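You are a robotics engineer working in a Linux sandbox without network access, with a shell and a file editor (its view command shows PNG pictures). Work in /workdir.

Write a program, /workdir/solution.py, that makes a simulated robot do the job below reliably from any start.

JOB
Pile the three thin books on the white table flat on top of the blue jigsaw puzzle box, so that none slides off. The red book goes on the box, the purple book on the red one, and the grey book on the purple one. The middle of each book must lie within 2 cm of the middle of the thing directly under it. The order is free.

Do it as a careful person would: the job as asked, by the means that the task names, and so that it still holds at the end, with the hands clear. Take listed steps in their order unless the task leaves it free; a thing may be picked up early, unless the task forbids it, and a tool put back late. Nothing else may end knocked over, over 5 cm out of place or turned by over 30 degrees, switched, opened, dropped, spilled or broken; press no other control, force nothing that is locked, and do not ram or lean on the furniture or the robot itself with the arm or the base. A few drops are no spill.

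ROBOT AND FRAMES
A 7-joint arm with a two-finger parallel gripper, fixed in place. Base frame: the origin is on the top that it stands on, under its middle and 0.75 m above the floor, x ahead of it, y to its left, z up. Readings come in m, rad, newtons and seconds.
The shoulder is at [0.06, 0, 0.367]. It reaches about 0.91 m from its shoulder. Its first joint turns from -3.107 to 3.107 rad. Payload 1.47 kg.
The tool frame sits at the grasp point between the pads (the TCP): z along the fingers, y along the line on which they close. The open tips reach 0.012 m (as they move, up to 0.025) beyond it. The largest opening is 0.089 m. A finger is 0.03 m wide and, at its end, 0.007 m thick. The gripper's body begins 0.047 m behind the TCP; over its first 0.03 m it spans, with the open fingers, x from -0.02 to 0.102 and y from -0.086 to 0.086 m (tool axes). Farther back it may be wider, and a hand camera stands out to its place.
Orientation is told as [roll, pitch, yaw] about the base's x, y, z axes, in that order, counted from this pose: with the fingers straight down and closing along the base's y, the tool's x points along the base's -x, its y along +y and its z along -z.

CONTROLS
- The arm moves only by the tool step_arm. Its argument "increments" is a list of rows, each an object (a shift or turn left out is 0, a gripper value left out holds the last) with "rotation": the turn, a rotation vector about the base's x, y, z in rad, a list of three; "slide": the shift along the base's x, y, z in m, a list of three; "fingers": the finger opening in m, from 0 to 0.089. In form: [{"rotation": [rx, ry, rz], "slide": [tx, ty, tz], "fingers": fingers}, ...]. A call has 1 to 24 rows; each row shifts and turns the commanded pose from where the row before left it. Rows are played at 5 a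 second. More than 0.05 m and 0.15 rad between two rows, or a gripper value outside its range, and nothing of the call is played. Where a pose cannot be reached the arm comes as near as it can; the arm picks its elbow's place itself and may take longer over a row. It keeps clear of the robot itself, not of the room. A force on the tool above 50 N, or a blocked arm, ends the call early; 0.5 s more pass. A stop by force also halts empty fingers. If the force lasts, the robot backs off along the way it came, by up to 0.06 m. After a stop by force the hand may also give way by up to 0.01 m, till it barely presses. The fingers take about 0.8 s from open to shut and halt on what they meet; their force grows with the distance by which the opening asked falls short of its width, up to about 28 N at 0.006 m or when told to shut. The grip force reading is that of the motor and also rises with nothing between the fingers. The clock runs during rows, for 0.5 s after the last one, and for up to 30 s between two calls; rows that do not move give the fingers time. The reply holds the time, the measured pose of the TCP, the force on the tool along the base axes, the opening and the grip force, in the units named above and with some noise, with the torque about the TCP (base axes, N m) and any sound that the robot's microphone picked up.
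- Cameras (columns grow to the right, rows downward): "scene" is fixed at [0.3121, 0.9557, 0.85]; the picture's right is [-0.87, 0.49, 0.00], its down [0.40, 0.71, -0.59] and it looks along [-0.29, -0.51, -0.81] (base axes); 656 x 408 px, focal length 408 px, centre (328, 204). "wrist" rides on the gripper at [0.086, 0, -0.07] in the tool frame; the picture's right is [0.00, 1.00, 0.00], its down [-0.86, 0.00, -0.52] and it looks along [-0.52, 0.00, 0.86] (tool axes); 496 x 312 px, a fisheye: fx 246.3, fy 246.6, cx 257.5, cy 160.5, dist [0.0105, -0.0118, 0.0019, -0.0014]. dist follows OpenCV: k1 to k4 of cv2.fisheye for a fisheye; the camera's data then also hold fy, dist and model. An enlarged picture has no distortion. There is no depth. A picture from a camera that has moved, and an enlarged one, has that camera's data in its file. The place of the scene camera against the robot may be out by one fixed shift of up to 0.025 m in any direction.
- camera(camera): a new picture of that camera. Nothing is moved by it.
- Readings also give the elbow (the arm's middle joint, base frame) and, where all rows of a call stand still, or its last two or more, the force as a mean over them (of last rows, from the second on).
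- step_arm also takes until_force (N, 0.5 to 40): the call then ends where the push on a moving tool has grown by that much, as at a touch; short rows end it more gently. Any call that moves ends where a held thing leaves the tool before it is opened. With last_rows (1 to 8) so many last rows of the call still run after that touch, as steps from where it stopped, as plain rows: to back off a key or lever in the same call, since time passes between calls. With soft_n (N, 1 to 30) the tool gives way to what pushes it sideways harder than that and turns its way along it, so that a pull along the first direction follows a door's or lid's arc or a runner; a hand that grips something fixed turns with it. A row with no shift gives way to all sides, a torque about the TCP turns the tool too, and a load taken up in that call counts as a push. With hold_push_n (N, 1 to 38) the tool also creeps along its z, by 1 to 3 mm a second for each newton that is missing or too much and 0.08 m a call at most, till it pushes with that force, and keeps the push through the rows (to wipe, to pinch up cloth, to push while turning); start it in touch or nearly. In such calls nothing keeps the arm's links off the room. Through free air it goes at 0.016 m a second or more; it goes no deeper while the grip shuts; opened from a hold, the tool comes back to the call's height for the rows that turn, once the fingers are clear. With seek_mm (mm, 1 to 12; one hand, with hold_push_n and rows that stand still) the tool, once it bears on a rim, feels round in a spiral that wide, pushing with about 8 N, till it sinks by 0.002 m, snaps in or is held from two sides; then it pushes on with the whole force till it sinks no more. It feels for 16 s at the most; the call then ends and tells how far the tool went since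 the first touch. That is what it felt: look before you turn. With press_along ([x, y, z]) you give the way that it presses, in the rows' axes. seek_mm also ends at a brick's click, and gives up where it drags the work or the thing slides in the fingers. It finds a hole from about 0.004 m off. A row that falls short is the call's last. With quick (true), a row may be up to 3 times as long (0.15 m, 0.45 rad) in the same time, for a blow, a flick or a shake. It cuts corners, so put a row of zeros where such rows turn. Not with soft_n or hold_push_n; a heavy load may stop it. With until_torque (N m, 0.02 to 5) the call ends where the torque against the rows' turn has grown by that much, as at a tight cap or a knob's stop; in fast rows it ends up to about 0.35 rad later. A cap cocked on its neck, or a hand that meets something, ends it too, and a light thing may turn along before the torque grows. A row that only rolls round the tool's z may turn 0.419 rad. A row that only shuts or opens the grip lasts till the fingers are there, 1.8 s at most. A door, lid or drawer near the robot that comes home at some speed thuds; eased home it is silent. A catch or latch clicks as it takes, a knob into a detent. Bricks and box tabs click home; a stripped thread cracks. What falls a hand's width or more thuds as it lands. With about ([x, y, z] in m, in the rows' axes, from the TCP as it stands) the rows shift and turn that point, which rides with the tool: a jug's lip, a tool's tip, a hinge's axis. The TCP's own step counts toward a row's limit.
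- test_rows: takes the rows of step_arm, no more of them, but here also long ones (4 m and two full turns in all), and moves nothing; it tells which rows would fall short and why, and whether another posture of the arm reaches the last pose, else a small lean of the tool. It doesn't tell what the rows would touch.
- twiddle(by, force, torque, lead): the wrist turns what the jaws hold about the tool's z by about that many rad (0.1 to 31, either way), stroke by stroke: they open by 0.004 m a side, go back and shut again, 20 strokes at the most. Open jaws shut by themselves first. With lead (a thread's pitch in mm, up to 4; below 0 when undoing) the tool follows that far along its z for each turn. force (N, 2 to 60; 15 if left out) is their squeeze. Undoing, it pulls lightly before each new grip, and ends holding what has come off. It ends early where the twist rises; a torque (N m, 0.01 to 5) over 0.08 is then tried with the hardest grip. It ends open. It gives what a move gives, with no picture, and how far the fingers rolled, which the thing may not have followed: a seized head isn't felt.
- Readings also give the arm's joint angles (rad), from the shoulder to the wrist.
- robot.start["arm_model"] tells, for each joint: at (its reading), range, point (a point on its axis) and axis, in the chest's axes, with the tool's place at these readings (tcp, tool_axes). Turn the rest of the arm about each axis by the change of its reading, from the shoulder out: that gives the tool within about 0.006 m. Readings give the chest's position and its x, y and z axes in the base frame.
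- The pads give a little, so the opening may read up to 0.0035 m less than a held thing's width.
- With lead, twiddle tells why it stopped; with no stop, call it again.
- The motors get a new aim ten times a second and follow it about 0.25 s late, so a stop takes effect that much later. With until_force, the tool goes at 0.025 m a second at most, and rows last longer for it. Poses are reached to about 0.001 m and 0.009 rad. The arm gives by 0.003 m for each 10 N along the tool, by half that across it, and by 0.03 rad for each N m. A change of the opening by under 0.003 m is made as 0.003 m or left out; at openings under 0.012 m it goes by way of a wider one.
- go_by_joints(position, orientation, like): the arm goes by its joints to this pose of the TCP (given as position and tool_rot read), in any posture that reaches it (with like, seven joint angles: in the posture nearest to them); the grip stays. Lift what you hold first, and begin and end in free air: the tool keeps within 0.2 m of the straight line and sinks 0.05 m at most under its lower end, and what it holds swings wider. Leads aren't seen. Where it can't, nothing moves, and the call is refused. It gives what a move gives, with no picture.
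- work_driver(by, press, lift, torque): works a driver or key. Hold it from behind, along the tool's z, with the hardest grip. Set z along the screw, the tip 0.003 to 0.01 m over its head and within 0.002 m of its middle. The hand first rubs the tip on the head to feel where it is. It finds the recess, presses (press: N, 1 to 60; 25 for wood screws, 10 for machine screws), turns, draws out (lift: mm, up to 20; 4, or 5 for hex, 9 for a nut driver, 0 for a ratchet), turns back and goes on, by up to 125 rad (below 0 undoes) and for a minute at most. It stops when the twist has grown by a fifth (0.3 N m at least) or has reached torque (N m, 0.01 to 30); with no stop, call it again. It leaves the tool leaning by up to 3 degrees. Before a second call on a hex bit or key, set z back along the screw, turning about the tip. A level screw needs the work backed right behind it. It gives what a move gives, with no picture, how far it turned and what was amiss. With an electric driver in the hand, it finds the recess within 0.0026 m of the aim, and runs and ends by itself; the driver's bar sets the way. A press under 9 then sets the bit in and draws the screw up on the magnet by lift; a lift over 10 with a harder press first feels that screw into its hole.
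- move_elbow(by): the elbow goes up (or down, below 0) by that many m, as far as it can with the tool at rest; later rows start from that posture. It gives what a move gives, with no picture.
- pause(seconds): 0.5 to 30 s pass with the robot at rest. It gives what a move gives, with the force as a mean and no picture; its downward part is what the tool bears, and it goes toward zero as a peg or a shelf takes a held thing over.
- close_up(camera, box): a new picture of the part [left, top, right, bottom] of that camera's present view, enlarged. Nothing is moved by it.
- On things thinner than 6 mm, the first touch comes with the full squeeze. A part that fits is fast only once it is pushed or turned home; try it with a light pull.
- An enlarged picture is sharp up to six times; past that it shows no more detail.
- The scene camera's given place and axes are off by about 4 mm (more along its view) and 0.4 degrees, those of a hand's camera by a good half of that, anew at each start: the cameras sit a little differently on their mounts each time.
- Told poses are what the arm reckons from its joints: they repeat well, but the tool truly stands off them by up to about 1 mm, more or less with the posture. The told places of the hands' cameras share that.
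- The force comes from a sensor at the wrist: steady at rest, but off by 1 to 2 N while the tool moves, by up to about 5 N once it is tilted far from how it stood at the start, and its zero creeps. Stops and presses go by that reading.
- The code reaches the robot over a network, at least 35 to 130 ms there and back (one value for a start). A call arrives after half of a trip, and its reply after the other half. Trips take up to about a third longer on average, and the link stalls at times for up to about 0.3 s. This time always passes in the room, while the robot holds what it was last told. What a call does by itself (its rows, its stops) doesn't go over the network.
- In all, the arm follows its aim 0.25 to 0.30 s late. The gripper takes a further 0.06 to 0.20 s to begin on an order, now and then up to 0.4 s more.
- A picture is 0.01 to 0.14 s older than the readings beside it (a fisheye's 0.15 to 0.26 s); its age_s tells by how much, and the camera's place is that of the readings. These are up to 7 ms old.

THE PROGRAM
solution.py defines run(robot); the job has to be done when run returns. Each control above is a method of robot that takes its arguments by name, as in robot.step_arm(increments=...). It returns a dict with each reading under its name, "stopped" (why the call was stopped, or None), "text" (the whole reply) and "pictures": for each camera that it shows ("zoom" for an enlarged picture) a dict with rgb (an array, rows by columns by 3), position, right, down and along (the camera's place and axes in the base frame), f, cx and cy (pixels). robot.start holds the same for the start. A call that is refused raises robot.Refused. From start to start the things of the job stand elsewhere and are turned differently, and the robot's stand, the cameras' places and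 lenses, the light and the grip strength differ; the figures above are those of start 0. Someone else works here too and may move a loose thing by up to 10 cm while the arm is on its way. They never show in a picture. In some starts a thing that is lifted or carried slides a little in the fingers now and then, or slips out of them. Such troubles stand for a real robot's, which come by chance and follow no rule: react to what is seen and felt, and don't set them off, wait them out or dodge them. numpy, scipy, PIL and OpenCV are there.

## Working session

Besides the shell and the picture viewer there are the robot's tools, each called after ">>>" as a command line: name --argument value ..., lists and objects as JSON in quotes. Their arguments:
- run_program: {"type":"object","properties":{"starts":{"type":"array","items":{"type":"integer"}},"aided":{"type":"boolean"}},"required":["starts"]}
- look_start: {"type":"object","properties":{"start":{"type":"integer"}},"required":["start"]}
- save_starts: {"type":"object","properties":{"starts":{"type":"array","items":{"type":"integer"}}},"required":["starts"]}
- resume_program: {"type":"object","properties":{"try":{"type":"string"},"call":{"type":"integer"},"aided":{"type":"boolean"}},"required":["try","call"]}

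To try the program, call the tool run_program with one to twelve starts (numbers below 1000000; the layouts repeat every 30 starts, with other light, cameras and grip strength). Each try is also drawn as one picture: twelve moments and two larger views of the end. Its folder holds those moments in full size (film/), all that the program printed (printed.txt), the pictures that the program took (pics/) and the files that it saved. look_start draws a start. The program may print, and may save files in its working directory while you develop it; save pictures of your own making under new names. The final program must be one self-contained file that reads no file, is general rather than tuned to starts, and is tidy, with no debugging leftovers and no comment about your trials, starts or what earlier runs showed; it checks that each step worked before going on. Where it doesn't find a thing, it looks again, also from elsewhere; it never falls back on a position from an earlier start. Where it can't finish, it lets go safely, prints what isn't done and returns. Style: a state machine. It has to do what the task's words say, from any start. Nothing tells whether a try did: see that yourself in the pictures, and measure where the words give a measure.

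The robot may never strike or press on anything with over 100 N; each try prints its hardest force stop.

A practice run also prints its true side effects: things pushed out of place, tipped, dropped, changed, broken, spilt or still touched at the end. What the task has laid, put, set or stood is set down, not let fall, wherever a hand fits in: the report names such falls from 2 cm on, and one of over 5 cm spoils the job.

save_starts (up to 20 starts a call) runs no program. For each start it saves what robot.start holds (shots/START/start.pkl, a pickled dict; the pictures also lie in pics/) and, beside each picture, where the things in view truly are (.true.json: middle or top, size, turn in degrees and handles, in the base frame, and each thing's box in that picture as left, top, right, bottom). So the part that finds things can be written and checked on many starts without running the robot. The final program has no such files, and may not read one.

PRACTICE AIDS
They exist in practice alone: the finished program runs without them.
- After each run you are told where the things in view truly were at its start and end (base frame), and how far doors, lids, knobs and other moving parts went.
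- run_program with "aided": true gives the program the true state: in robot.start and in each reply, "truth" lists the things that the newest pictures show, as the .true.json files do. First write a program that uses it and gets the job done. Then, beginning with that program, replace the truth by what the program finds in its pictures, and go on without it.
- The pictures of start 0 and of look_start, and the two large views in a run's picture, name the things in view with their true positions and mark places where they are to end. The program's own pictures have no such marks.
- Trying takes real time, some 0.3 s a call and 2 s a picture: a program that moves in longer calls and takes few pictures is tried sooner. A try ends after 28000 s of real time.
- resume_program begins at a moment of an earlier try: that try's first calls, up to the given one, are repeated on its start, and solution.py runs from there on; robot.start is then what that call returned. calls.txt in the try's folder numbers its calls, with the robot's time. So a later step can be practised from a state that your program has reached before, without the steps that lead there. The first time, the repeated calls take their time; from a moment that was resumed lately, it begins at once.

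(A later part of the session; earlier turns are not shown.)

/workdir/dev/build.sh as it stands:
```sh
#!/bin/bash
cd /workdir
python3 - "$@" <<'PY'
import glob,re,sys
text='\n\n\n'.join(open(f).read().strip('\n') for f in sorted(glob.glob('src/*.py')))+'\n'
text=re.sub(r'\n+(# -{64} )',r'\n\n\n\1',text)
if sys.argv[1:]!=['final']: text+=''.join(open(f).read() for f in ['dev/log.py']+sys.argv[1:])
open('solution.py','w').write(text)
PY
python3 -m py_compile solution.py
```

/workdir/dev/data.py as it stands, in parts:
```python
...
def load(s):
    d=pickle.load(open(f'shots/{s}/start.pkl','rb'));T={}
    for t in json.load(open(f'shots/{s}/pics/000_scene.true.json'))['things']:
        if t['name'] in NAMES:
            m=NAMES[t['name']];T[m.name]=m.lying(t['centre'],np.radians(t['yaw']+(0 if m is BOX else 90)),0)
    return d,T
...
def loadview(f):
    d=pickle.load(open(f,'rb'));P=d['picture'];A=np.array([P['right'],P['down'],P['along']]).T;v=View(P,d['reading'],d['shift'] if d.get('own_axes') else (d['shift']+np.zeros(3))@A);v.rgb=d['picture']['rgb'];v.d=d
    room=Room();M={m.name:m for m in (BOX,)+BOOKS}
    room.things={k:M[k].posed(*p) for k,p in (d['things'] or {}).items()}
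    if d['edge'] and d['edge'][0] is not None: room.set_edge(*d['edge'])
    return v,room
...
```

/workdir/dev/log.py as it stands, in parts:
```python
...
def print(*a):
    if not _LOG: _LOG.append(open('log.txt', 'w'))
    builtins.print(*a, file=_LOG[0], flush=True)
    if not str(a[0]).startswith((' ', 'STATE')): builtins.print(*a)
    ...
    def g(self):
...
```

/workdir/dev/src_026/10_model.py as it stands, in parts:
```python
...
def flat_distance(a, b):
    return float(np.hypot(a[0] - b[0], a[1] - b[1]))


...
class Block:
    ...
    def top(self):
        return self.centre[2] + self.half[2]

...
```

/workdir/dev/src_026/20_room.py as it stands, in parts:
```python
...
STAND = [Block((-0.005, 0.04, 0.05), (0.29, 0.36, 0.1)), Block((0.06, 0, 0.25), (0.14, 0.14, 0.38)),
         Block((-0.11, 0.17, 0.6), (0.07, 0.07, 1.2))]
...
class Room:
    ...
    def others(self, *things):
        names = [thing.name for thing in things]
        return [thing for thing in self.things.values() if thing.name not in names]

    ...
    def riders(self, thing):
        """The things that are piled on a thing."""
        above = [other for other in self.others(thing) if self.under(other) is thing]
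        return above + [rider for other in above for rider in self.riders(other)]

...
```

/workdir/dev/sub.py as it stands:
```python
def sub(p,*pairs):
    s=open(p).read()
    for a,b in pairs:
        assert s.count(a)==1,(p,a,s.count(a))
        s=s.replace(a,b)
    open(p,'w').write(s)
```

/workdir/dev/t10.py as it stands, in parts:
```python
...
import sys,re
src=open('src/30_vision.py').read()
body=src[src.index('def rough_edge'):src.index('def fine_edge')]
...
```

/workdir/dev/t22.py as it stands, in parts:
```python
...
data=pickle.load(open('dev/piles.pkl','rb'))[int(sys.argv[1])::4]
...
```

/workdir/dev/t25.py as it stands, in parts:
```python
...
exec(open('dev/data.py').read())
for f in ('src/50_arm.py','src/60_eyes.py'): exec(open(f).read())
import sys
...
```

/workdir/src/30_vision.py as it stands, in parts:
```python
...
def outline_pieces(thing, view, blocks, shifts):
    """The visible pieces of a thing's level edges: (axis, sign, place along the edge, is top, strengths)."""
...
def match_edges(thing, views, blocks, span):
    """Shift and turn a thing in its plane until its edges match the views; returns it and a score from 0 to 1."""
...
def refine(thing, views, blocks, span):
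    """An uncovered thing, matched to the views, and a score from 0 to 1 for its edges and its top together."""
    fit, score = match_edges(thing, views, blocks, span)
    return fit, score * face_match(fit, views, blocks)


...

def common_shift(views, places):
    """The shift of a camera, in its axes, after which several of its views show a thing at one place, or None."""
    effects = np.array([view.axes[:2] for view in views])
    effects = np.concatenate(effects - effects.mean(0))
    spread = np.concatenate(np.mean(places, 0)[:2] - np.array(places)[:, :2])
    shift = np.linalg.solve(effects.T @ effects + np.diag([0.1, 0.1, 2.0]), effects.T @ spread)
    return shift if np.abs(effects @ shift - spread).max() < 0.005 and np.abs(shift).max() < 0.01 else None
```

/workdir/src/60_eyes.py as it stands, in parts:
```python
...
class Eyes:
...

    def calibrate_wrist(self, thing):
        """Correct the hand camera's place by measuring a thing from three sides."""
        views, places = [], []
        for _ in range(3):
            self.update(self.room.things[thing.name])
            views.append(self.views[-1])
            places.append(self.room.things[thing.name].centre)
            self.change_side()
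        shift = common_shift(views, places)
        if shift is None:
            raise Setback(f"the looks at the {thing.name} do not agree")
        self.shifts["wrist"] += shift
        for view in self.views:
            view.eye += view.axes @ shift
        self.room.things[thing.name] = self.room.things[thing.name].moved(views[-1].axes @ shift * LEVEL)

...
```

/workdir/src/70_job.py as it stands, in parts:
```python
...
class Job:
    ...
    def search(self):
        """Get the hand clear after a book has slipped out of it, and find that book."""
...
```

View /workdir/dev/a.png

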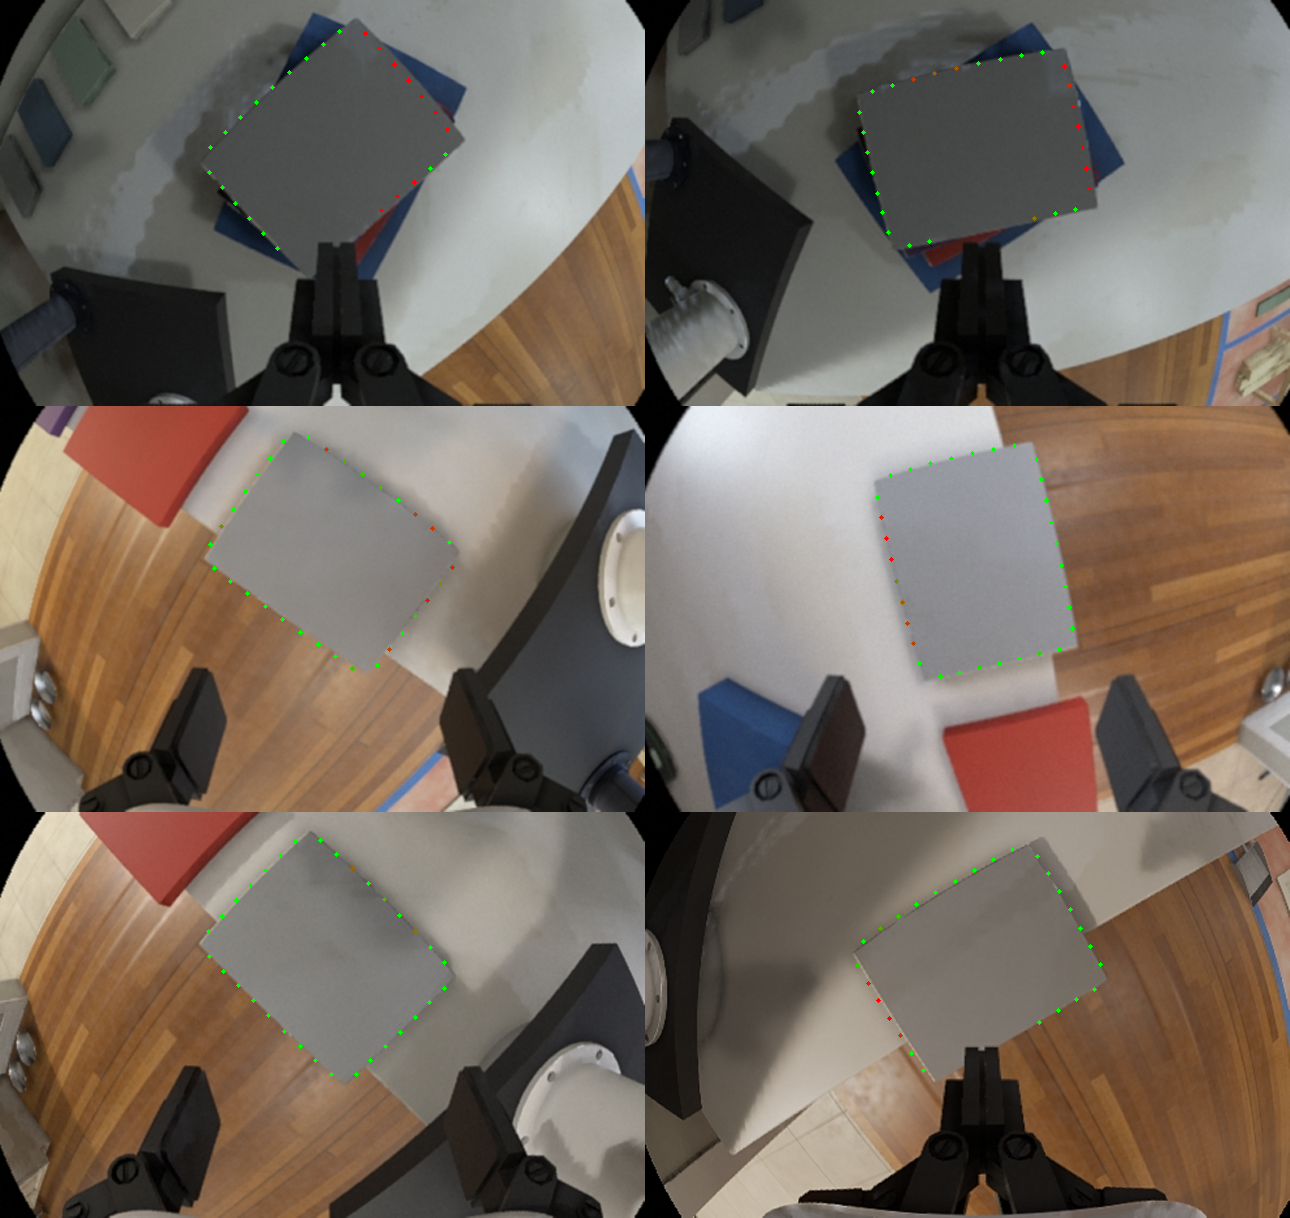

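```bash
cd /workdir; cat > dev/t28.py <<'E'
exec(open('dev/data.py').read())
import re
for d in sorted(glob.glob('runs/02[678]_start*')):
    if d.endswith('026_start64'): continue
    G=collections.defaultdict(list)
    for f in sorted(glob.glob(d+'/view*.pkl')):
        dd=pickle.load(open(f,'rb'))
        if dd['camera']!='wrist' or dd['state'] not in('locate','inspect','lay','review'): continue
        v,room=loadview(f); shift=dd['shift']
        c=[t for t in room.things.values() if flat_distance(t.centre,v.eye)<0.03 and not room.riders(t) and v.eye[2]>t.top+0.22]
        if not c: continue
        blocks=room.others(c[0])+STAND
        fit,e=match_edges(c[0],[v],blocks,0.025)
        if e<0.5: continue
        sh=np.arange(-0.012,0.0121,0.0005)
        P=outline_pieces(fit,v,blocks,sh);g=[]
        for ax in (0,1):
            o=[sh[4:-4][gaussian_filter1d(sum(p[4] for p in P if p[0]==ax and p[1]==sg and p[3]),1.5)[4:-4].argmax()] for sg in (1,-1) if any(p[0]==ax and p[1]==sg and p[3] for p in P)]
            g.append(np.mean(o)*1000 if len(o)==2 else np.nan)
        G[fit.name[:3]+('^' if fit.bottom>0.02 else '')].append(g)
    print(d[5:],np.round(shift*1000,1),' '.join('%s%s'%(k,np.nanmedian(x,0).round(1)) for k,x in sorted(G.items())))
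E
OMP_NUM_THREADS=1 python3 dev/t28.py 2>/dev/null | tr -s ' '
```

```text
026_start211 [-0.2 -0.5 -0. ] gre[-1. -0.2] gre^[-1. -0.7] pur[-2.2 -1.2] pur^[-1.2 -1. ] red[-2.5 -1. ] red^[-2.5 -0.7]
026_start212 [ 2.3 0. -0. ] gre[0.5 3.3] gre^[0. 0.3] pur[-1.2 0. ] pur^[-0.7 -0.2] red[-1.5 -0.2] red^[-1.7 0.3]
026_start215 [ 2. -0.3 -0. ] gre[-1.4 0.1] gre^[ 0.1 -0.4] pur[-1.5 -0.5] pur^[ 0. -0.2] red[-1.5 -0.5] red^[-0.6 0.1]
026_start216 [-1.6 3.4 0. ] gre[-0.7 2.4] gre^[-0.6 -1. ] jig[-1.5 -1.2] pur[-1.7 -1. ] pur^[-0.2 -1. ] red[-2. -1.] red^[-2. -0.7]
026_start217 [ 0.2 -0.3 -0. ] gre[-2.2 1.8] gre^[-1.6 -1.5] pur[-2.7 -2. ] pur^[-1.5 -1.7] red[-3. -1.5] red^[-1.5 -1.5]
026_start218 [ 1.9 -0.4 -0. ] gre[1. 3.8] gre^[0.8 0.4] pur[-0.2 -0.2] pur^[-0.2 0. ] red[-0.7 0.3] red^[-0.7 0.5]
026_start219 [-2.5 -1.8 -0. ] gre[-0.2 0. ] gre^[-0.2 -0.7] pur[-1.5 -0.5] pur^[ 0. -0.7] red[-2. -0.5] red^[-1.7 -0.2]
026_start220 [0.8 0.6 0. ] gre[-0.5 2.8] gre^[-0.4 -1. ] pur[-2. -0.5] pur^[-0.5 -1. ] red[-2. -0.7] red^[-0.7 -0.5]
026_start221 [2.5 2.6 0. ] gre[-1.1 -1. ] gre^[ 0.3 -0.4] jig[-0.2 -0.5] pur[-1.2 -1. ] pur^[-1.2 -0.7] red[-1. -0.2] red^[0. 0.]
027_start222 [0.6 0.7 0. ] gre[-0.5 -0.2] gre^[-1. -0.5] pur[-1.7 -1. ] pur^[-2. -0.7] red[-2. -0.7] red^[-2. -0.5]
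027_start223 [-1.8 -0. 0. ] gre[-0.2 3.3] gre^[-1. -0.4] pur[-2. -1.2] pur^[ 0. -1.] red[-2. -0.7] red^[-1.7 -0.5]
027_start224 [ 0.4 -1.2 -0. ] gre[-1.7 3. ] gre^[-0.7 -0.7] pur[-1.7 -1.5] pur^[-0.7 -1. ] red[-2.2 -1. ] red^[-2.5 -0.5]
027_start225 [2. 3.5 0. ] gre[0.4 0.9] gre^[0.6 0.6] jig[0.5 0.3] pur[-0.4 0.1] pur^[-0.2 0.3] red[-0.5 0.3] red^[-0.7 0.5]
027_start226 [-0.6 2.3 0. ] gre[-0.9 -0.7] gre^[-0.2 -0.6] jig[-1.7 -1.2] pur[-2.2 -1.2] pur^[-0.5 -1. ] red[-2.1 -1. ] red^[-2.2 -1. ]
027_start227 [1.7 3.5 0. ] gre[0. 0.] gre^[0.6 0.3] pur[-0.5 0. ] pur^[0.8 0.5] red[-1. 0.3] red^[0.8 0.8]
027_start228 [ 0.4 -0.7 -0. ] gre[-0.1 2.4] gre^[0.3 0.1] pur[-0.5 -0.2] pur^[-0.2 0. ] red[-1. 0.] red^[-1.2 0.3]
027_start229 [1. 1.1 0. ] gre[-1.7 -0.7] gre^[-0.6 -0.5] pur[-2.1 -1.2] pur^[-0.7 -0.7] red[-2.5 -1. ] red^[-0.7 -0.4]
027_start230 [-1. 1.6 0. ] gre[0.8 0.5] gre^[0.4 0.3] jig[0. 0.3] pur[-1. -0.4] pur^[-0.7 0.5] red[-1. -0.2] red^[-1.2 0.5]
027_start64 [0.3 1. 0. ] gre[-1. 0.] gre^[-1. -0.6] jig[-1.1 -0.9] pur[-1.5 -1. ] pur^[-1.7 -0.7] red[-1.7 -0.5] red^[-2.2 -0.5]
028_start231 [-1.7 1.1 0. ] gre[2.6 4. ] gre^[0.9 0.6] jig[0.8 0.3] pur[-0.5 0. ] pur^[1.3 0. ] red[-0.5 0.1] red^[1. 0.3]
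028_start232 [-1.5 -2.8 -0. ] gre[0.8 3.8] gre^[-0.4 0.1] pur[-0.2 0.3] pur^[1. 0.5] red[-0.7 0.5] red^[-0.5 0.5]
028_start233 [2.4 0.9 0. ] gre[0. 0.3] gre^[ 0.1 -0.1] pur[-1.2 -0.5] pur^[0.3 0. ] red[-1.2 0. ] red^[0.3 0.3]
028_start234 [-2.1 -3. -0. ] gre[-2.7 -0.5] gre^[-2.1 -2.1] pur[-3.2 -2. ] pur^[-2.2 -2. ] red[-3.7 -1.7] red^[-2.5 -1.7]
028_start235 [-0.8 2.8 0. ] gre[3.5 5.5] gre^[3.8 2.3] pur[2.3 1.5] pur^[3.5 1.5] red[1.8 2.3] red^[1.8 2.3]
028_start236 [0.4 0.2 0. ] gre[2. 1.8] gre^[2.3 1.3] pur[0.8 1. ] pur^[2.8 1. ] red[0.8 1.3] red^[0.3 1.5]
028_start237 [-0.4 1.7 0. ] gre[ 0.3 -0.6] gre^[-1.2 -1.1] jig[-1.7 -1.5] pur[-2.4 -1.2] pur^[-1.2 -1.5] red[-2.4 -1.2] red^[-2.7 -1.2]
028_start238 [-1.1 1.7 0. ] gre[-1.4 -1.1] gre^[-1. -1.6] jig[-2.5 -1.7] pur[-2.6 -1.6] pur^[-1.2 -1.7] red[-2.9 -1.2] red^[-2.7 -1.2]
028_start239 [-0.3 -0.7 -0. ] gre[1.3 4.3] gre^[2.1 0.9] pur[0.5 0.5] pur^[1.8 0.8] red[-0.2 0.8] red^[0.3 1. ]
028_start240 [ 1.5 -0.6 -0. ] gre[-1.5 2.9] gre^[-0.5 -0.2] jig[-1. -0.7] pur[-1.9 -1. ] pur^[-1.5 -0.7] red[-1.9 -0.6] red^[-2. -0.5]
028_start243 [-0.9 0.6 0. ] gre[-1.9 2.4] gre^[-1.7 -1.1] pur[-2.4 -1.2] pur^[-1. -1.] red[-2.2 -0.7] red^[-2.2 -0.6]
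028_start244 [-0.1 -1.4 -0. ] gre[-2.7 -0.7] gre^[-2.1 -1.7] pur[-3.5 -2. ] pur^[-2.7 -2. ] red[-3.7 -2. ] red^[-4.2 -1.7]
```

```bash
cd /workdir; python3 - <<'E'
exec(open('dev/sub.py').read())
sub('src/30_vision.py',
('''def common_shift(views, places):''','''def nearness(thing, view):
    """How much nearer a camera is to a thing below it than was thought, by the size at which that shows."""
    shifts = np.arange(-0.012, 0.0121, 0.0005)
    pieces = [piece for piece in outline_pieces(thing, view, STAND, shifts) if piece[3]]
    sides = [gaussian_filter1d(sum((piece[4] for piece in pieces if piece[:2] == side), 0 * shifts), 1.5)
             for side in itertools.product((0, 1), (1, -1))]
    if min(side.max() for side in sides) < 1:
        return 0.0
    grown = np.mean([shifts[side.argmax()] for side in sides]) + 0.0007  # the bright table glares over its rims
    return np.clip((view.eye[2] - thing.top) * grown / thing.half[:2].mean(), -0.015, 0.015)


def common_shift(views, places):'''))
sub('src/60_eyes.py',
('''    def calibrate_wrist(self, thing):
        """Correct the hand camera's place by measuring a thing from three sides."""
        views, places = [], []
''','''    def shift_wrist(self, shift):
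        self.shifts["wrist"] += shift
        for view in self.views:
            view.eye += view.axes @ shift

    def calibrate_wrist(self, thing):
        """Correct the hand camera's place by the size of a thing just seen, and by measuring it from three sides."""
        self.shift_wrist([0, 0, nearness(self.room.things[thing.name], self.views[-1])])
        views, places = [], []
'''),
('''        self.shifts["wrist"] += shift
        for view in self.views:
            view.eye += view.axes @ shift
        self.room.things''','''        self.shift_wrist(shift)
        self.room.things'''))
E
dev/build.sh; awk 'length>120' src/*.py
cat > dev/t29.py <<'E'
exec(open('dev/data.py').read())
for d in sorted(glob.glob('runs/02[678]_start*')):
    if d.endswith('026_start64'): continue
    N=[]
    for n in (2,3,4,5):
        v,room=loadview(f'{d}/view{n:03d}.pkl')
        red=loadview(f'{d}/view003.pkl')[1].things.get('red book')
        if red is None: continue
        fit,sc=refine(red,[v],STAND,0.025); N.append(nearness(fit,v)*1000)
    old,new=collections.defaultdict(list),collections.defaultdict(list)
    for f in sorted(glob.glob(d+'/view*.pkl')):
        dd=pickle.load(open(f,'rb'))
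        if dd['camera']!='wrist' or dd['state'] not in('locate','inspect','lay'): continue
        v,room=loadview(f)
        c=[t for t in room.things.values() if flat_distance(t.centre,v.eye)<0.03 and not room.riders(t) and v.eye[2]>t.top+0.22]
        if not c: continue
        blocks=room.others(c[0])+STAND
        old[c[0].name[:3]].append(refine(c[0],[v],blocks,0.025)[1]); v.eye+=v.axes[:,2]*N[0]/1000
        new[c[0].name[:3]].append(refine(c[0],[v],blocks,0.025)[1])
    print(d[5:],np.round(N,1),' '.join('%s %.2f>%.2f'%(k,min(old[k]),min(new[k])) for k in sorted(old)))
E
OMP_NUM_THREADS=1 python3 dev/t29.py | tr -s ' '
```

```text
026_start211 [-3.6 -4.1 -4.1 -4.1] gre 0.83>0.86 pur 0.91>0.89 red 0.94>0.94
026_start212 [-1.7 -1.2 -0.7 -2.1] gre 0.74>0.73 pur 0.92>0.93 red 0.94>0.94
026_start215 [-1.7 -1.2 -1.2 -1.7] gre 0.79>0.85 pur 0.85>0.84 red 0.93>0.93
026_start216 [-2.6 -3.1 -3.1 -2.6] gre 0.82>0.82 pur 0.84>0.83 red 0.93>0.93
026_start217 [-6.1 -5.6 -5.1 -6. ] gre 0.82>0.85 pur 0.89>0.90 red 0.93>0.94
026_start218 [1.3 1.8 1.8 1.8] gre 0.76>0.79 pur 0.89>0.90 red 0.94>0.91
026_start219 [-1.7 -1.7 -1.7 -2.6] gre 0.86>0.85 pur 0.91>0.91 red 0.91>0.93
026_start220 [-3.1 -3.1 -3.1 -3.1] gre 0.81>0.88 pur 0.89>0.89 red 0.94>0.94
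026_start221 [-1.2 -1.7 -1.7 -0.7] gre 0.86>0.87 pur 0.89>0.89 red 0.91>0.92
027_start222 [-2.6 -2.6 -2.1 -2.6] gre 0.90>0.89 pur 0.91>0.91 red 0.93>0.93
027_start223 [-2.6 -2.6 -3.1 -2.6] gre 0.91>0.90 pur 0.90>0.91 red 0.93>0.93
027_start224 [-2.1 -3.1 -2.2 -2.6] gre 0.87>0.86 pur 0.87>0.87 red 0.92>0.92
027_start225 [0.8 0.3 1.3 0.8] gre 0.89>0.90 pur 0.92>0.92 red 0.93>0.93
027_start226 [-4.6 -3.6 -4.1 -4.1] gre 0.87>0.88 pur 0.93>0.90 red 0.88>0.88
027_start227 [ 0.3 -0.2 0.3 0.3] gre 0.80>0.79 pur 0.90>0.90 red 0.87>0.86
027_start228 [ 0.8 0.3 0.3 -0.2] gre 0.79>0.81 pur 0.93>0.92 red 0.93>0.94
027_start229 [-4.1 -3.1 -3.6 -3.1] gre 0.90>0.90 pur 0.93>0.92 red 0.93>0.94
027_start230 [-0.2 -0.7 0.3 -0.7] gre 0.89>0.90 pur 0.83>0.83 red 0.93>0.93
027_start64 [-2.6 -2.6 -2.1 -1.7] gre 0.82>0.83 pur 0.82>0.81 red 0.93>0.93
028_start231 [0.3 1.3 0.8 0.8] gre 0.84>0.84 pur 0.82>0.82 red 0.92>0.92
028_start232 [2.7 2.2 2.7 2.2] gre 0.84>0.84 pur 0.87>0.87 red 0.93>0.93
028_start233 [-0.7 -0.7 -0.2 -0.7] gre 0.85>0.86 pur 0.88>0.87 red 0.93>0.93
028_start234 [-6.1 -6.5 -6.5 -6.1] gre 0.87>0.83 pur 0.83>0.92 red 0.74>0.94
028_start235 [7.1 7.6 7.1 7.6] gre 0.79>0.85 pur 0.86>0.83 red 0.94>0.93
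028_start236 [5.7 4.7 5.7 4.7] gre 0.84>0.91 pur 0.87>0.87 red 0.94>0.91
028_start237 [-4.1 -4.1 -4.1 -3.6] gre 0.87>0.86 pur 0.85>0.84 red 0.93>0.93
028_start238 [-5.6 -5.1 -4.6 -5.1] gre 0.88>0.90 pur 0.93>0.93 red 0.90>0.93
028_start239 [2.2 2.7 2.7 2.7] gre 0.68>0.69 pur 0.82>0.83 red 0.94>0.89
028_start240 [-3.1 -3.1 -2.6 -2.6] gre 0.86>0.86 pur 0.93>0.93 red 0.93>0.93
028_start243 [-3.1 -2.6 -3.6 -3.6] gre 0.86>0.85 pur 0.88>0.90 red 0.94>0.94
028_start244 [-7.5 -7.5 -7.5 -7.5] gre 0.73>0.76 pur 0.88>0.91 red 0.82>0.94
```

```bash
cd /workdir; sed -i 's/ + 0.0007  # the bright/ + 0.001  # the bright/' src/30_vision.py; dev/build.sh; grep -n "glares" solution.py
```

```text
699:    grown = np.mean([shifts[side.argmax()] for side in sides]) + 0.001  # the bright table glares over its rims
```

>>> run_program --starts '[235,241,242,245,246,247,248,249,250,251,257,258]'

```text
start 235: the program ran to its end; ended at 338 s after 240 calls; force stops 0; side effects: none; picture: runs/029_start235/film.png
truly, at the start (base frame, m): book mountain roads middle [0.502, 0.205, 0.012], turned 135.0 degrees; box of jigsaw puzzle middle [0.263, 0.376, 0.03], turned 67.0 degrees; book garden stories middle [0.325, 0.028, 0.012], turned 135.0 degrees; book desert cooking middle [0.682, 0.386, 0.011], turned 135.0 degrees
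truly, at the end (base frame, m): book mountain roads middle [0.266, 0.379, 0.071], turned 99.0 degrees; box of jigsaw puzzle middle [0.263, 0.377, 0.03], turned 67.0 degrees; book garden stories middle [0.265, 0.379, 0.094], turned -124.0 degrees; book desert cooking middle [0.266, 0.376, 0.117], turned -125.0 degrees
slide: something has been moved
Done: the three books are piled on the box.

start 241: the program ran to its end; ended at 305 s after 221 calls; force stops 0; side effects: none; picture: runs/029_start241/film.png
truly, at the start (base frame, m): book mountain roads middle [0.26, 0.5, 0.012], turned 180.0 degrees; box of jigsaw puzzle middle [0.011, 0.375, 0.03], turned 2.0 degrees; book garden stories middle [0.26, 0.25, 0.012], turned 180.0 degrees; book desert cooking middle [0.26, 0.755, 0.011], turned 180.0 degrees
truly, at the end (base frame, m): book mountain roads middle [0.015, 0.379, 0.071], turned -25.0 degrees; box of jigsaw puzzle middle [0.011, 0.375, 0.03], turned 2.0 degrees; book garden stories middle [0.013, 0.383, 0.094], turned -53.0 degrees; book desert cooking middle [0.009, 0.385, 0.117], turned -53.0 degrees
Done: the three books are piled on the box.

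start 242: the program ran to its end; ended at 343 s after 244 calls; force stops 0; side effects: none; picture: runs/029_start242/film.png
truly, at the start (base frame, m): book mountain roads middle [0.467, 0.241, 0.012], turned 135.0 degrees; box of jigsaw puzzle middle [0.228, 0.407, 0.03], turned -3.0 degrees; book garden stories middle [0.29, 0.064, 0.012], turned 135.0 degrees; book desert cooking middle [0.647, 0.421, 0.011], turned 135.0 degrees
truly, at the end (base frame, m): book mountain roads middle [0.229, 0.409, 0.071], turned -55.0 degrees; box of jigsaw puzzle middle [0.228, 0.407, 0.03], turned -3.0 degrees; book garden stories middle [0.23, 0.407, 0.094], turned -51.0 degrees; book desert cooking middle [0.227, 0.408, 0.117], turned -51.0 degrees
Done: the three books are piled on the box.

start 245: the program ran to its end; ended at 320 s after 226 calls; force stops 0; side effects: none; picture: runs/029_start245/film.png
truly, at the start (base frame, m): book mountain roads middle [0.26, 0.45, 0.012], turned 180.0 degrees; box of jigsaw puzzle middle [0.032, 0.669, 0.03], turned -78.0 degrees; book garden stories middle [0.26, 0.2, 0.012], turned 180.0 degrees; book desert cooking middle [0.26, 0.705, 0.011], turned 180.0 degrees; lid middle [-0.42, 0.55, 0.159], turned 90.0 degrees; paint can middle [-0.42, 0.55, 0.079], turned 90.0 degrees; white sample tile middle [-0.43, 0.35, 0.02], turned -3.0 degrees; white sample tile middle [-0.43, 0.35, 0.012], turned -2.0 degrees; white sample tile middle [-0.43, 0.35, 0.004], turned 3.0 degrees; green sample tile middle [-0.43, 0.22, 0.02], turned -2.0 degrees; green sample tile middle [-0.43, 0.22, 0.012], turned 3.0 degrees; green sample tile middle [-0.43, 0.22, 0.004], turned -2.0 degrees
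truly, at the end (base frame, m): book mountain roads middle [0.032, 0.668, 0.071], turned 161.0 degrees; box of jigsaw puzzle middle [0.032, 0.669, 0.03], turned -78.0 degrees; book garden stories middle [0.035, 0.668, 0.094], turned -100.0 degrees; book desert cooking middle [0.034, 0.666, 0.117], turned -101.0 degrees
Done: the three books are piled on the box.

start 246: the program ran to its end; ended at 322 s after 229 calls; force stops 0; side effects: none; picture: runs/029_start246/film.png
truly, at the start (base frame, m): book mountain roads middle [0.502, 0.205, 0.012], turned 135.0 degrees; box of jigsaw puzzle middle [0.387, 0.546, 0.03], turned -114.0 degrees; book garden stories middle [0.325, 0.028, 0.012], turned 135.0 degrees; book desert cooking middle [0.682, 0.386, 0.011], turned 135.0 degrees
truly, at the end (base frame, m): book mountain roads middle [0.391, 0.545, 0.071], turned -46.0 degrees; box of jigsaw puzzle middle [0.387, 0.546, 0.03], turned -114.0 degrees; book garden stories middle [0.388, 0.548, 0.094], turned -90.0 degrees; book desert cooking middle [0.389, 0.548, 0.117], turned -91.0 degrees; lid middle [0.092, 0.757, 0.159], turned 45.0 degrees; paint can middle [0.092, 0.757, 0.079], turned 45.0 degrees
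Done: the three books are piled on the box.

start 247: the program ran to its end; ended at 331 s after 230 calls; force stops 0; side effects: none; picture: runs/029_start247/film.png
truly, at the start (base frame, m): book mountain roads middle [0.467, 0.24, 0.012], turned 135.0 degrees; box of jigsaw puzzle middle [0.232, 0.318, 0.03], turned -117.0 degrees; book garden stories middle [0.29, 0.064, 0.012], turned 135.0 degrees; book desert cooking middle [0.647, 0.421, 0.011], turned 135.0 degrees
truly, at the end (base frame, m): book mountain roads middle [0.235, 0.321, 0.071], turned 129.0 degrees; box of jigsaw puzzle middle [0.232, 0.319, 0.03], turned -117.0 degrees; book garden stories middle [0.234, 0.32, 0.094], turned -127.0 degrees; book desert cooking middle [0.237, 0.318, 0.117], turned -128.0 degrees
Done: the three books are piled on the box.

start 248: the program ran to its end; ended at 337 s after 234 calls; force stops 0; side effects: none; picture: runs/029_start248/film.png
truly, at the start (base frame, m): book mountain roads middle [0.502, 0.205, 0.012], turned 135.0 degrees; box of jigsaw puzzle middle [0.302, 0.51, 0.03], turned -56.0 degrees; book garden stories middle [0.325, 0.028, 0.012], turned 135.0 degrees; book desert cooking middle [0.682, 0.386, 0.011], turned 135.0 degrees
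truly, at the end (base frame, m): book mountain roads middle [0.306, 0.505, 0.071], turned -83.0 degrees; box of jigsaw puzzle middle [0.302, 0.51, 0.03], turned -56.0 degrees; book garden stories middle [0.308, 0.506, 0.094], turned -99.0 degrees; book desert cooking middle [0.307, 0.506, 0.117], turned -99.0 degrees; lid middle [0.092, 0.757, 0.159], turned 45.0 degrees; paint can middle [0.092, 0.757, 0.079], turned 45.0 degrees
Done: the three books are piled on the box.

start 249: the program ran to its end; ended at 349 s after 258 calls; force stops 0; side effects: none; picture: runs/029_start249/film.png
truly, at the start (base frame, m): book mountain roads middle [0.502, 0.205, 0.012], turned 135.0 degrees; box of jigsaw puzzle middle [0.25, 0.566, 0.03], turned 54.0 degrees; book garden stories middle [0.325, 0.028, 0.012], turned 135.0 degrees; book desert cooking middle [0.682, 0.386, 0.011], turned 135.0 degrees
truly, at the end (base frame, m): book mountain roads middle [0.255, 0.571, 0.071], turned 158.0 degrees; box of jigsaw puzzle middle [0.25, 0.566, 0.03], turned 54.0 degrees; book garden stories middle [0.257, 0.571, 0.094], turned -96.0 degrees; book desert cooking middle [0.259, 0.569, 0.117], turned -96.0 degrees; lid middle [0.092, 0.757, 0.159], turned 45.0 degrees; paint can middle [0.092, 0.757, 0.079], turned 45.0 degrees
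truly, parts that move: hand vacuum power button slides from 0 (shut) to 2 (open) mm: -0 at the start, -0 to -0 on the way, -0 at the end
slide: something has been moved
Done: the three books are piled on the box.

start 250: the program ran to its end; ended at 325 s after 235 calls; force stops 0; side effects: none; picture: runs/029_start250/film.png
truly, at the start (base frame, m): book mountain roads middle [0.467, 0.17, 0.012], turned 135.0 degrees; box of jigsaw puzzle middle [0.298, 0.514, 0.03], turned -137.0 degrees; book garden stories middle [0.29, -0.007, 0.012], turned 135.0 degrees; book desert cooking middle [0.647, 0.35, 0.011], turned 135.0 degrees
truly, at the end (base frame, m): book mountain roads middle [0.299, 0.515, 0.071], turned -94.0 degrees; box of jigsaw puzzle middle [0.297, 0.514, 0.03], turned -137.0 degrees; book garden stories middle [0.3, 0.517, 0.094], turned -120.0 degrees; book desert cooking middle [0.3, 0.518, 0.117], turned -121.0 degrees; lid middle [0.056, 0.721, 0.159], turned 45.0 degrees; paint can middle [0.056, 0.721, 0.079], turned 45.0 degrees
truly, parts that move: hand vacuum power button slides from 0 (shut) to 2 (open) mm: -0 at the start, -0 to -0 on the way, -0 at the end
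Done: the three books are piled on the box.

start 251: the program ran to its end; ended at 376 s after 263 calls; force stops 0; side effects: none; picture: runs/029_start251/film.png
truly, at the start (base frame, m): book mountain roads middle [0.55, 0.06, 0.012], turned -90.0 degrees; box of jigsaw puzzle middle [0.461, -0.35, 0.03], turned -40.0 degrees; book garden stories middle [0.8, 0.06, 0.012], turned -90.0 degrees; book desert cooking middle [0.295, 0.06, 0.011], turned -90.0 degrees; lid middle [0.45, -0.62, 0.159], turned 180.0 degrees; paint can middle [0.45, -0.62, 0.079], turned 180.0 degrees
truly, at the end (base frame, m): book mountain roads middle [0.466, -0.348, 0.071], turned 69.0 degrees; box of jigsaw puzzle middle [0.461, -0.35, 0.03], turned -40.0 degrees; book garden stories middle [0.468, -0.348, 0.094], turned 24.0 degrees; book desert cooking middle [0.463, -0.352, 0.117], turned 22.0 degrees; lid middle [0.45, -0.62, 0.159], turned 180.0 degrees; paint can middle [0.45, -0.62, 0.079], turned 180.0 degrees
truly, parts that move: hand vacuum power button slides from 0 (shut) to 2 (open) mm: -0 at the start, -0 to -0 on the way, -0 at the end
slide: something has been moved
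Done: the three books are piled on the box.

start 257: the program ran to its end; ended at 361 s after 256 calls; force stops 0; side effects: none; picture: runs/029_start257/film.png
truly, at the start (base frame, m): book mountain roads middle [0.55, 0.16, 0.012], turned -90.0 degrees; box of jigsaw puzzle middle [0.264, -0.181, 0.03], turned -116.0 degrees; book garden stories middle [0.8, 0.16, 0.012], turned -90.0 degrees; book desert cooking middle [0.295, 0.16, 0.011], turned -90.0 degrees
truly, at the end (base frame, m): book mountain roads middle [0.269, -0.185, 0.071], turned 159.0 degrees; box of jigsaw puzzle middle [0.264, -0.181, 0.03], turned -116.0 degrees; book garden stories middle [0.272, -0.186, 0.094], turned 161.0 degrees; book desert cooking middle [0.273, -0.186, 0.117], turned 161.0 degrees; hand vacuum power button middle [0.049, -0.423, 0.152], slid to -0.0 (shut 0.0, open 0.002); lid middle [0.45, -0.52, 0.159], turned 180.0 degrees
truly, parts that move: hand vacuum power button slides from 0 (shut) to 2 (open) mm: -0 at the start, -0 to -0 on the way, -0 at the end
Done: the three books are piled on the box.

start 258: the program ran to its end; ended at 418 s after 286 calls; force stops 0; side effects: none; picture: runs/029_start258/film.png
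truly, at the start (base frame, m): book mountain roads middle [0.55, 0.16, 0.012], turned -90.0 degrees; box of jigsaw puzzle middle [0.399, -0.241, 0.03], turned -114.0 degrees; book garden stories middle [0.8, 0.16, 0.012], turned -90.0 degrees; book desert cooking middle [0.295, 0.16, 0.011], turned -90.0 degrees
truly, at the end (base frame, m): book mountain roads middle [0.403, -0.244, 0.071], turned 129.0 degrees; box of jigsaw puzzle middle [0.399, -0.242, 0.03], turned -115.0 degrees; book garden stories middle [0.401, -0.245, 0.094], turned -12.0 degrees; book desert cooking middle [0.399, -0.244, 0.117], turned -12.0 degrees; lid middle [0.45, -0.52, 0.159], turned 180.0 degrees; paint can middle [0.45, -0.52, 0.079], turned 180.0 degrees
truly, parts that move: hand vacuum power button slides from 0 (shut) to 2 (open) mm: -0 at the start, -0 to -0 on the way, -0 at the end
grasp: something has been moved
Done: the three books are piled on the box.
```

```bash
cd /workdir; cp -r src dev/src_029; cat > dev/t30.py <<'E'
import glob,re,sys,numpy as np
for d in sorted(sum((glob.glob(a) for a in sys.argv[1:]),[])):
    st='';top=[];snd=[];stops=[]
    for l in open(d+'/log.txt'):
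        if l.startswith('STATE'): st=l.split()[1]
        m=re.search(r' F(\[[^\]]*\])',l)
        if m:
            F=np.array(eval(m[1])); 
            if 'hold_push' not in l: top.append((round(float(np.linalg.norm(F)),1),st))
            if 'SOUND' in l: snd.append((st,l.split('SOUND')[1].strip()[:50]))
            if 'STOP' in l and 'until_force' not in l: stops.append((st,l.split('STOP')[1].strip()[:80]))
    print(d[5:],max(top),snd,stops)
E
python3 dev/t30.py 'runs/02[789]_start*' | cut -c1-220
```

```text
027_start222 (4.9, 'lay') [] []
027_start223 (5.0, 'carry') [] []
027_start224 (5.4, 'lay') [] []
027_start225 (4.6, 'carry') [] []
027_start226 (5.3, 'carry') [] []
027_start227 (5.7, 'carry') [] []
027_start228 (4.7, 'centre') [] [('carry', 'stopped in row 5: the held thing left the tool; the commanded pose is now the me')]
027_start229 (5.7, 'lay') [] [('carry', 'stopped in row 5: the held thing left the tool; the commanded pose is now the me')]
027_start230 (5.2, 'carry') [] []
027_start64 (5.5, 'grasp') [] []
028_start231 (4.8, 'carry') [] []
028_start232 (6.7, 'lift') [] []
028_start233 (5.1, 'carry') [] []
028_start234 (6.1, 'carry') [] []
028_start235 (5.2, 'carry') [] []
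028_start236 (5.2, 'lay') [] []
028_start237 (4.7, 'grasp') [] []
028_start238 (4.4, 'lay') [] []
028_start239 (5.0, 'carry') [] []
028_start240 (5.3, 'grasp') [] []
028_start243 (4.4, 'lay') [] []
028_start244 (4.6, 'carry') [] []
029_start235 (5.1, 'lay') [] []
029_start241 (5.4, 'carry') [] []
029_start242 (4.7, 'carry') [] []
029_start245 (4.4, 'lay') [] []
029_start246 (4.0, 'lay') [] []
029_start247 (7.7, 'lift') [] []
029_start248 (6.7, 'lift') [] []
029_start249 (6.2, 'grasp') [] []
029_start250 (6.2, 'lift') [] []
029_start251 (4.9, 'carry') [] []
029_start257 (5.5, 'carry') [] []
029_start258 (5.1, 'carry') [] []
```

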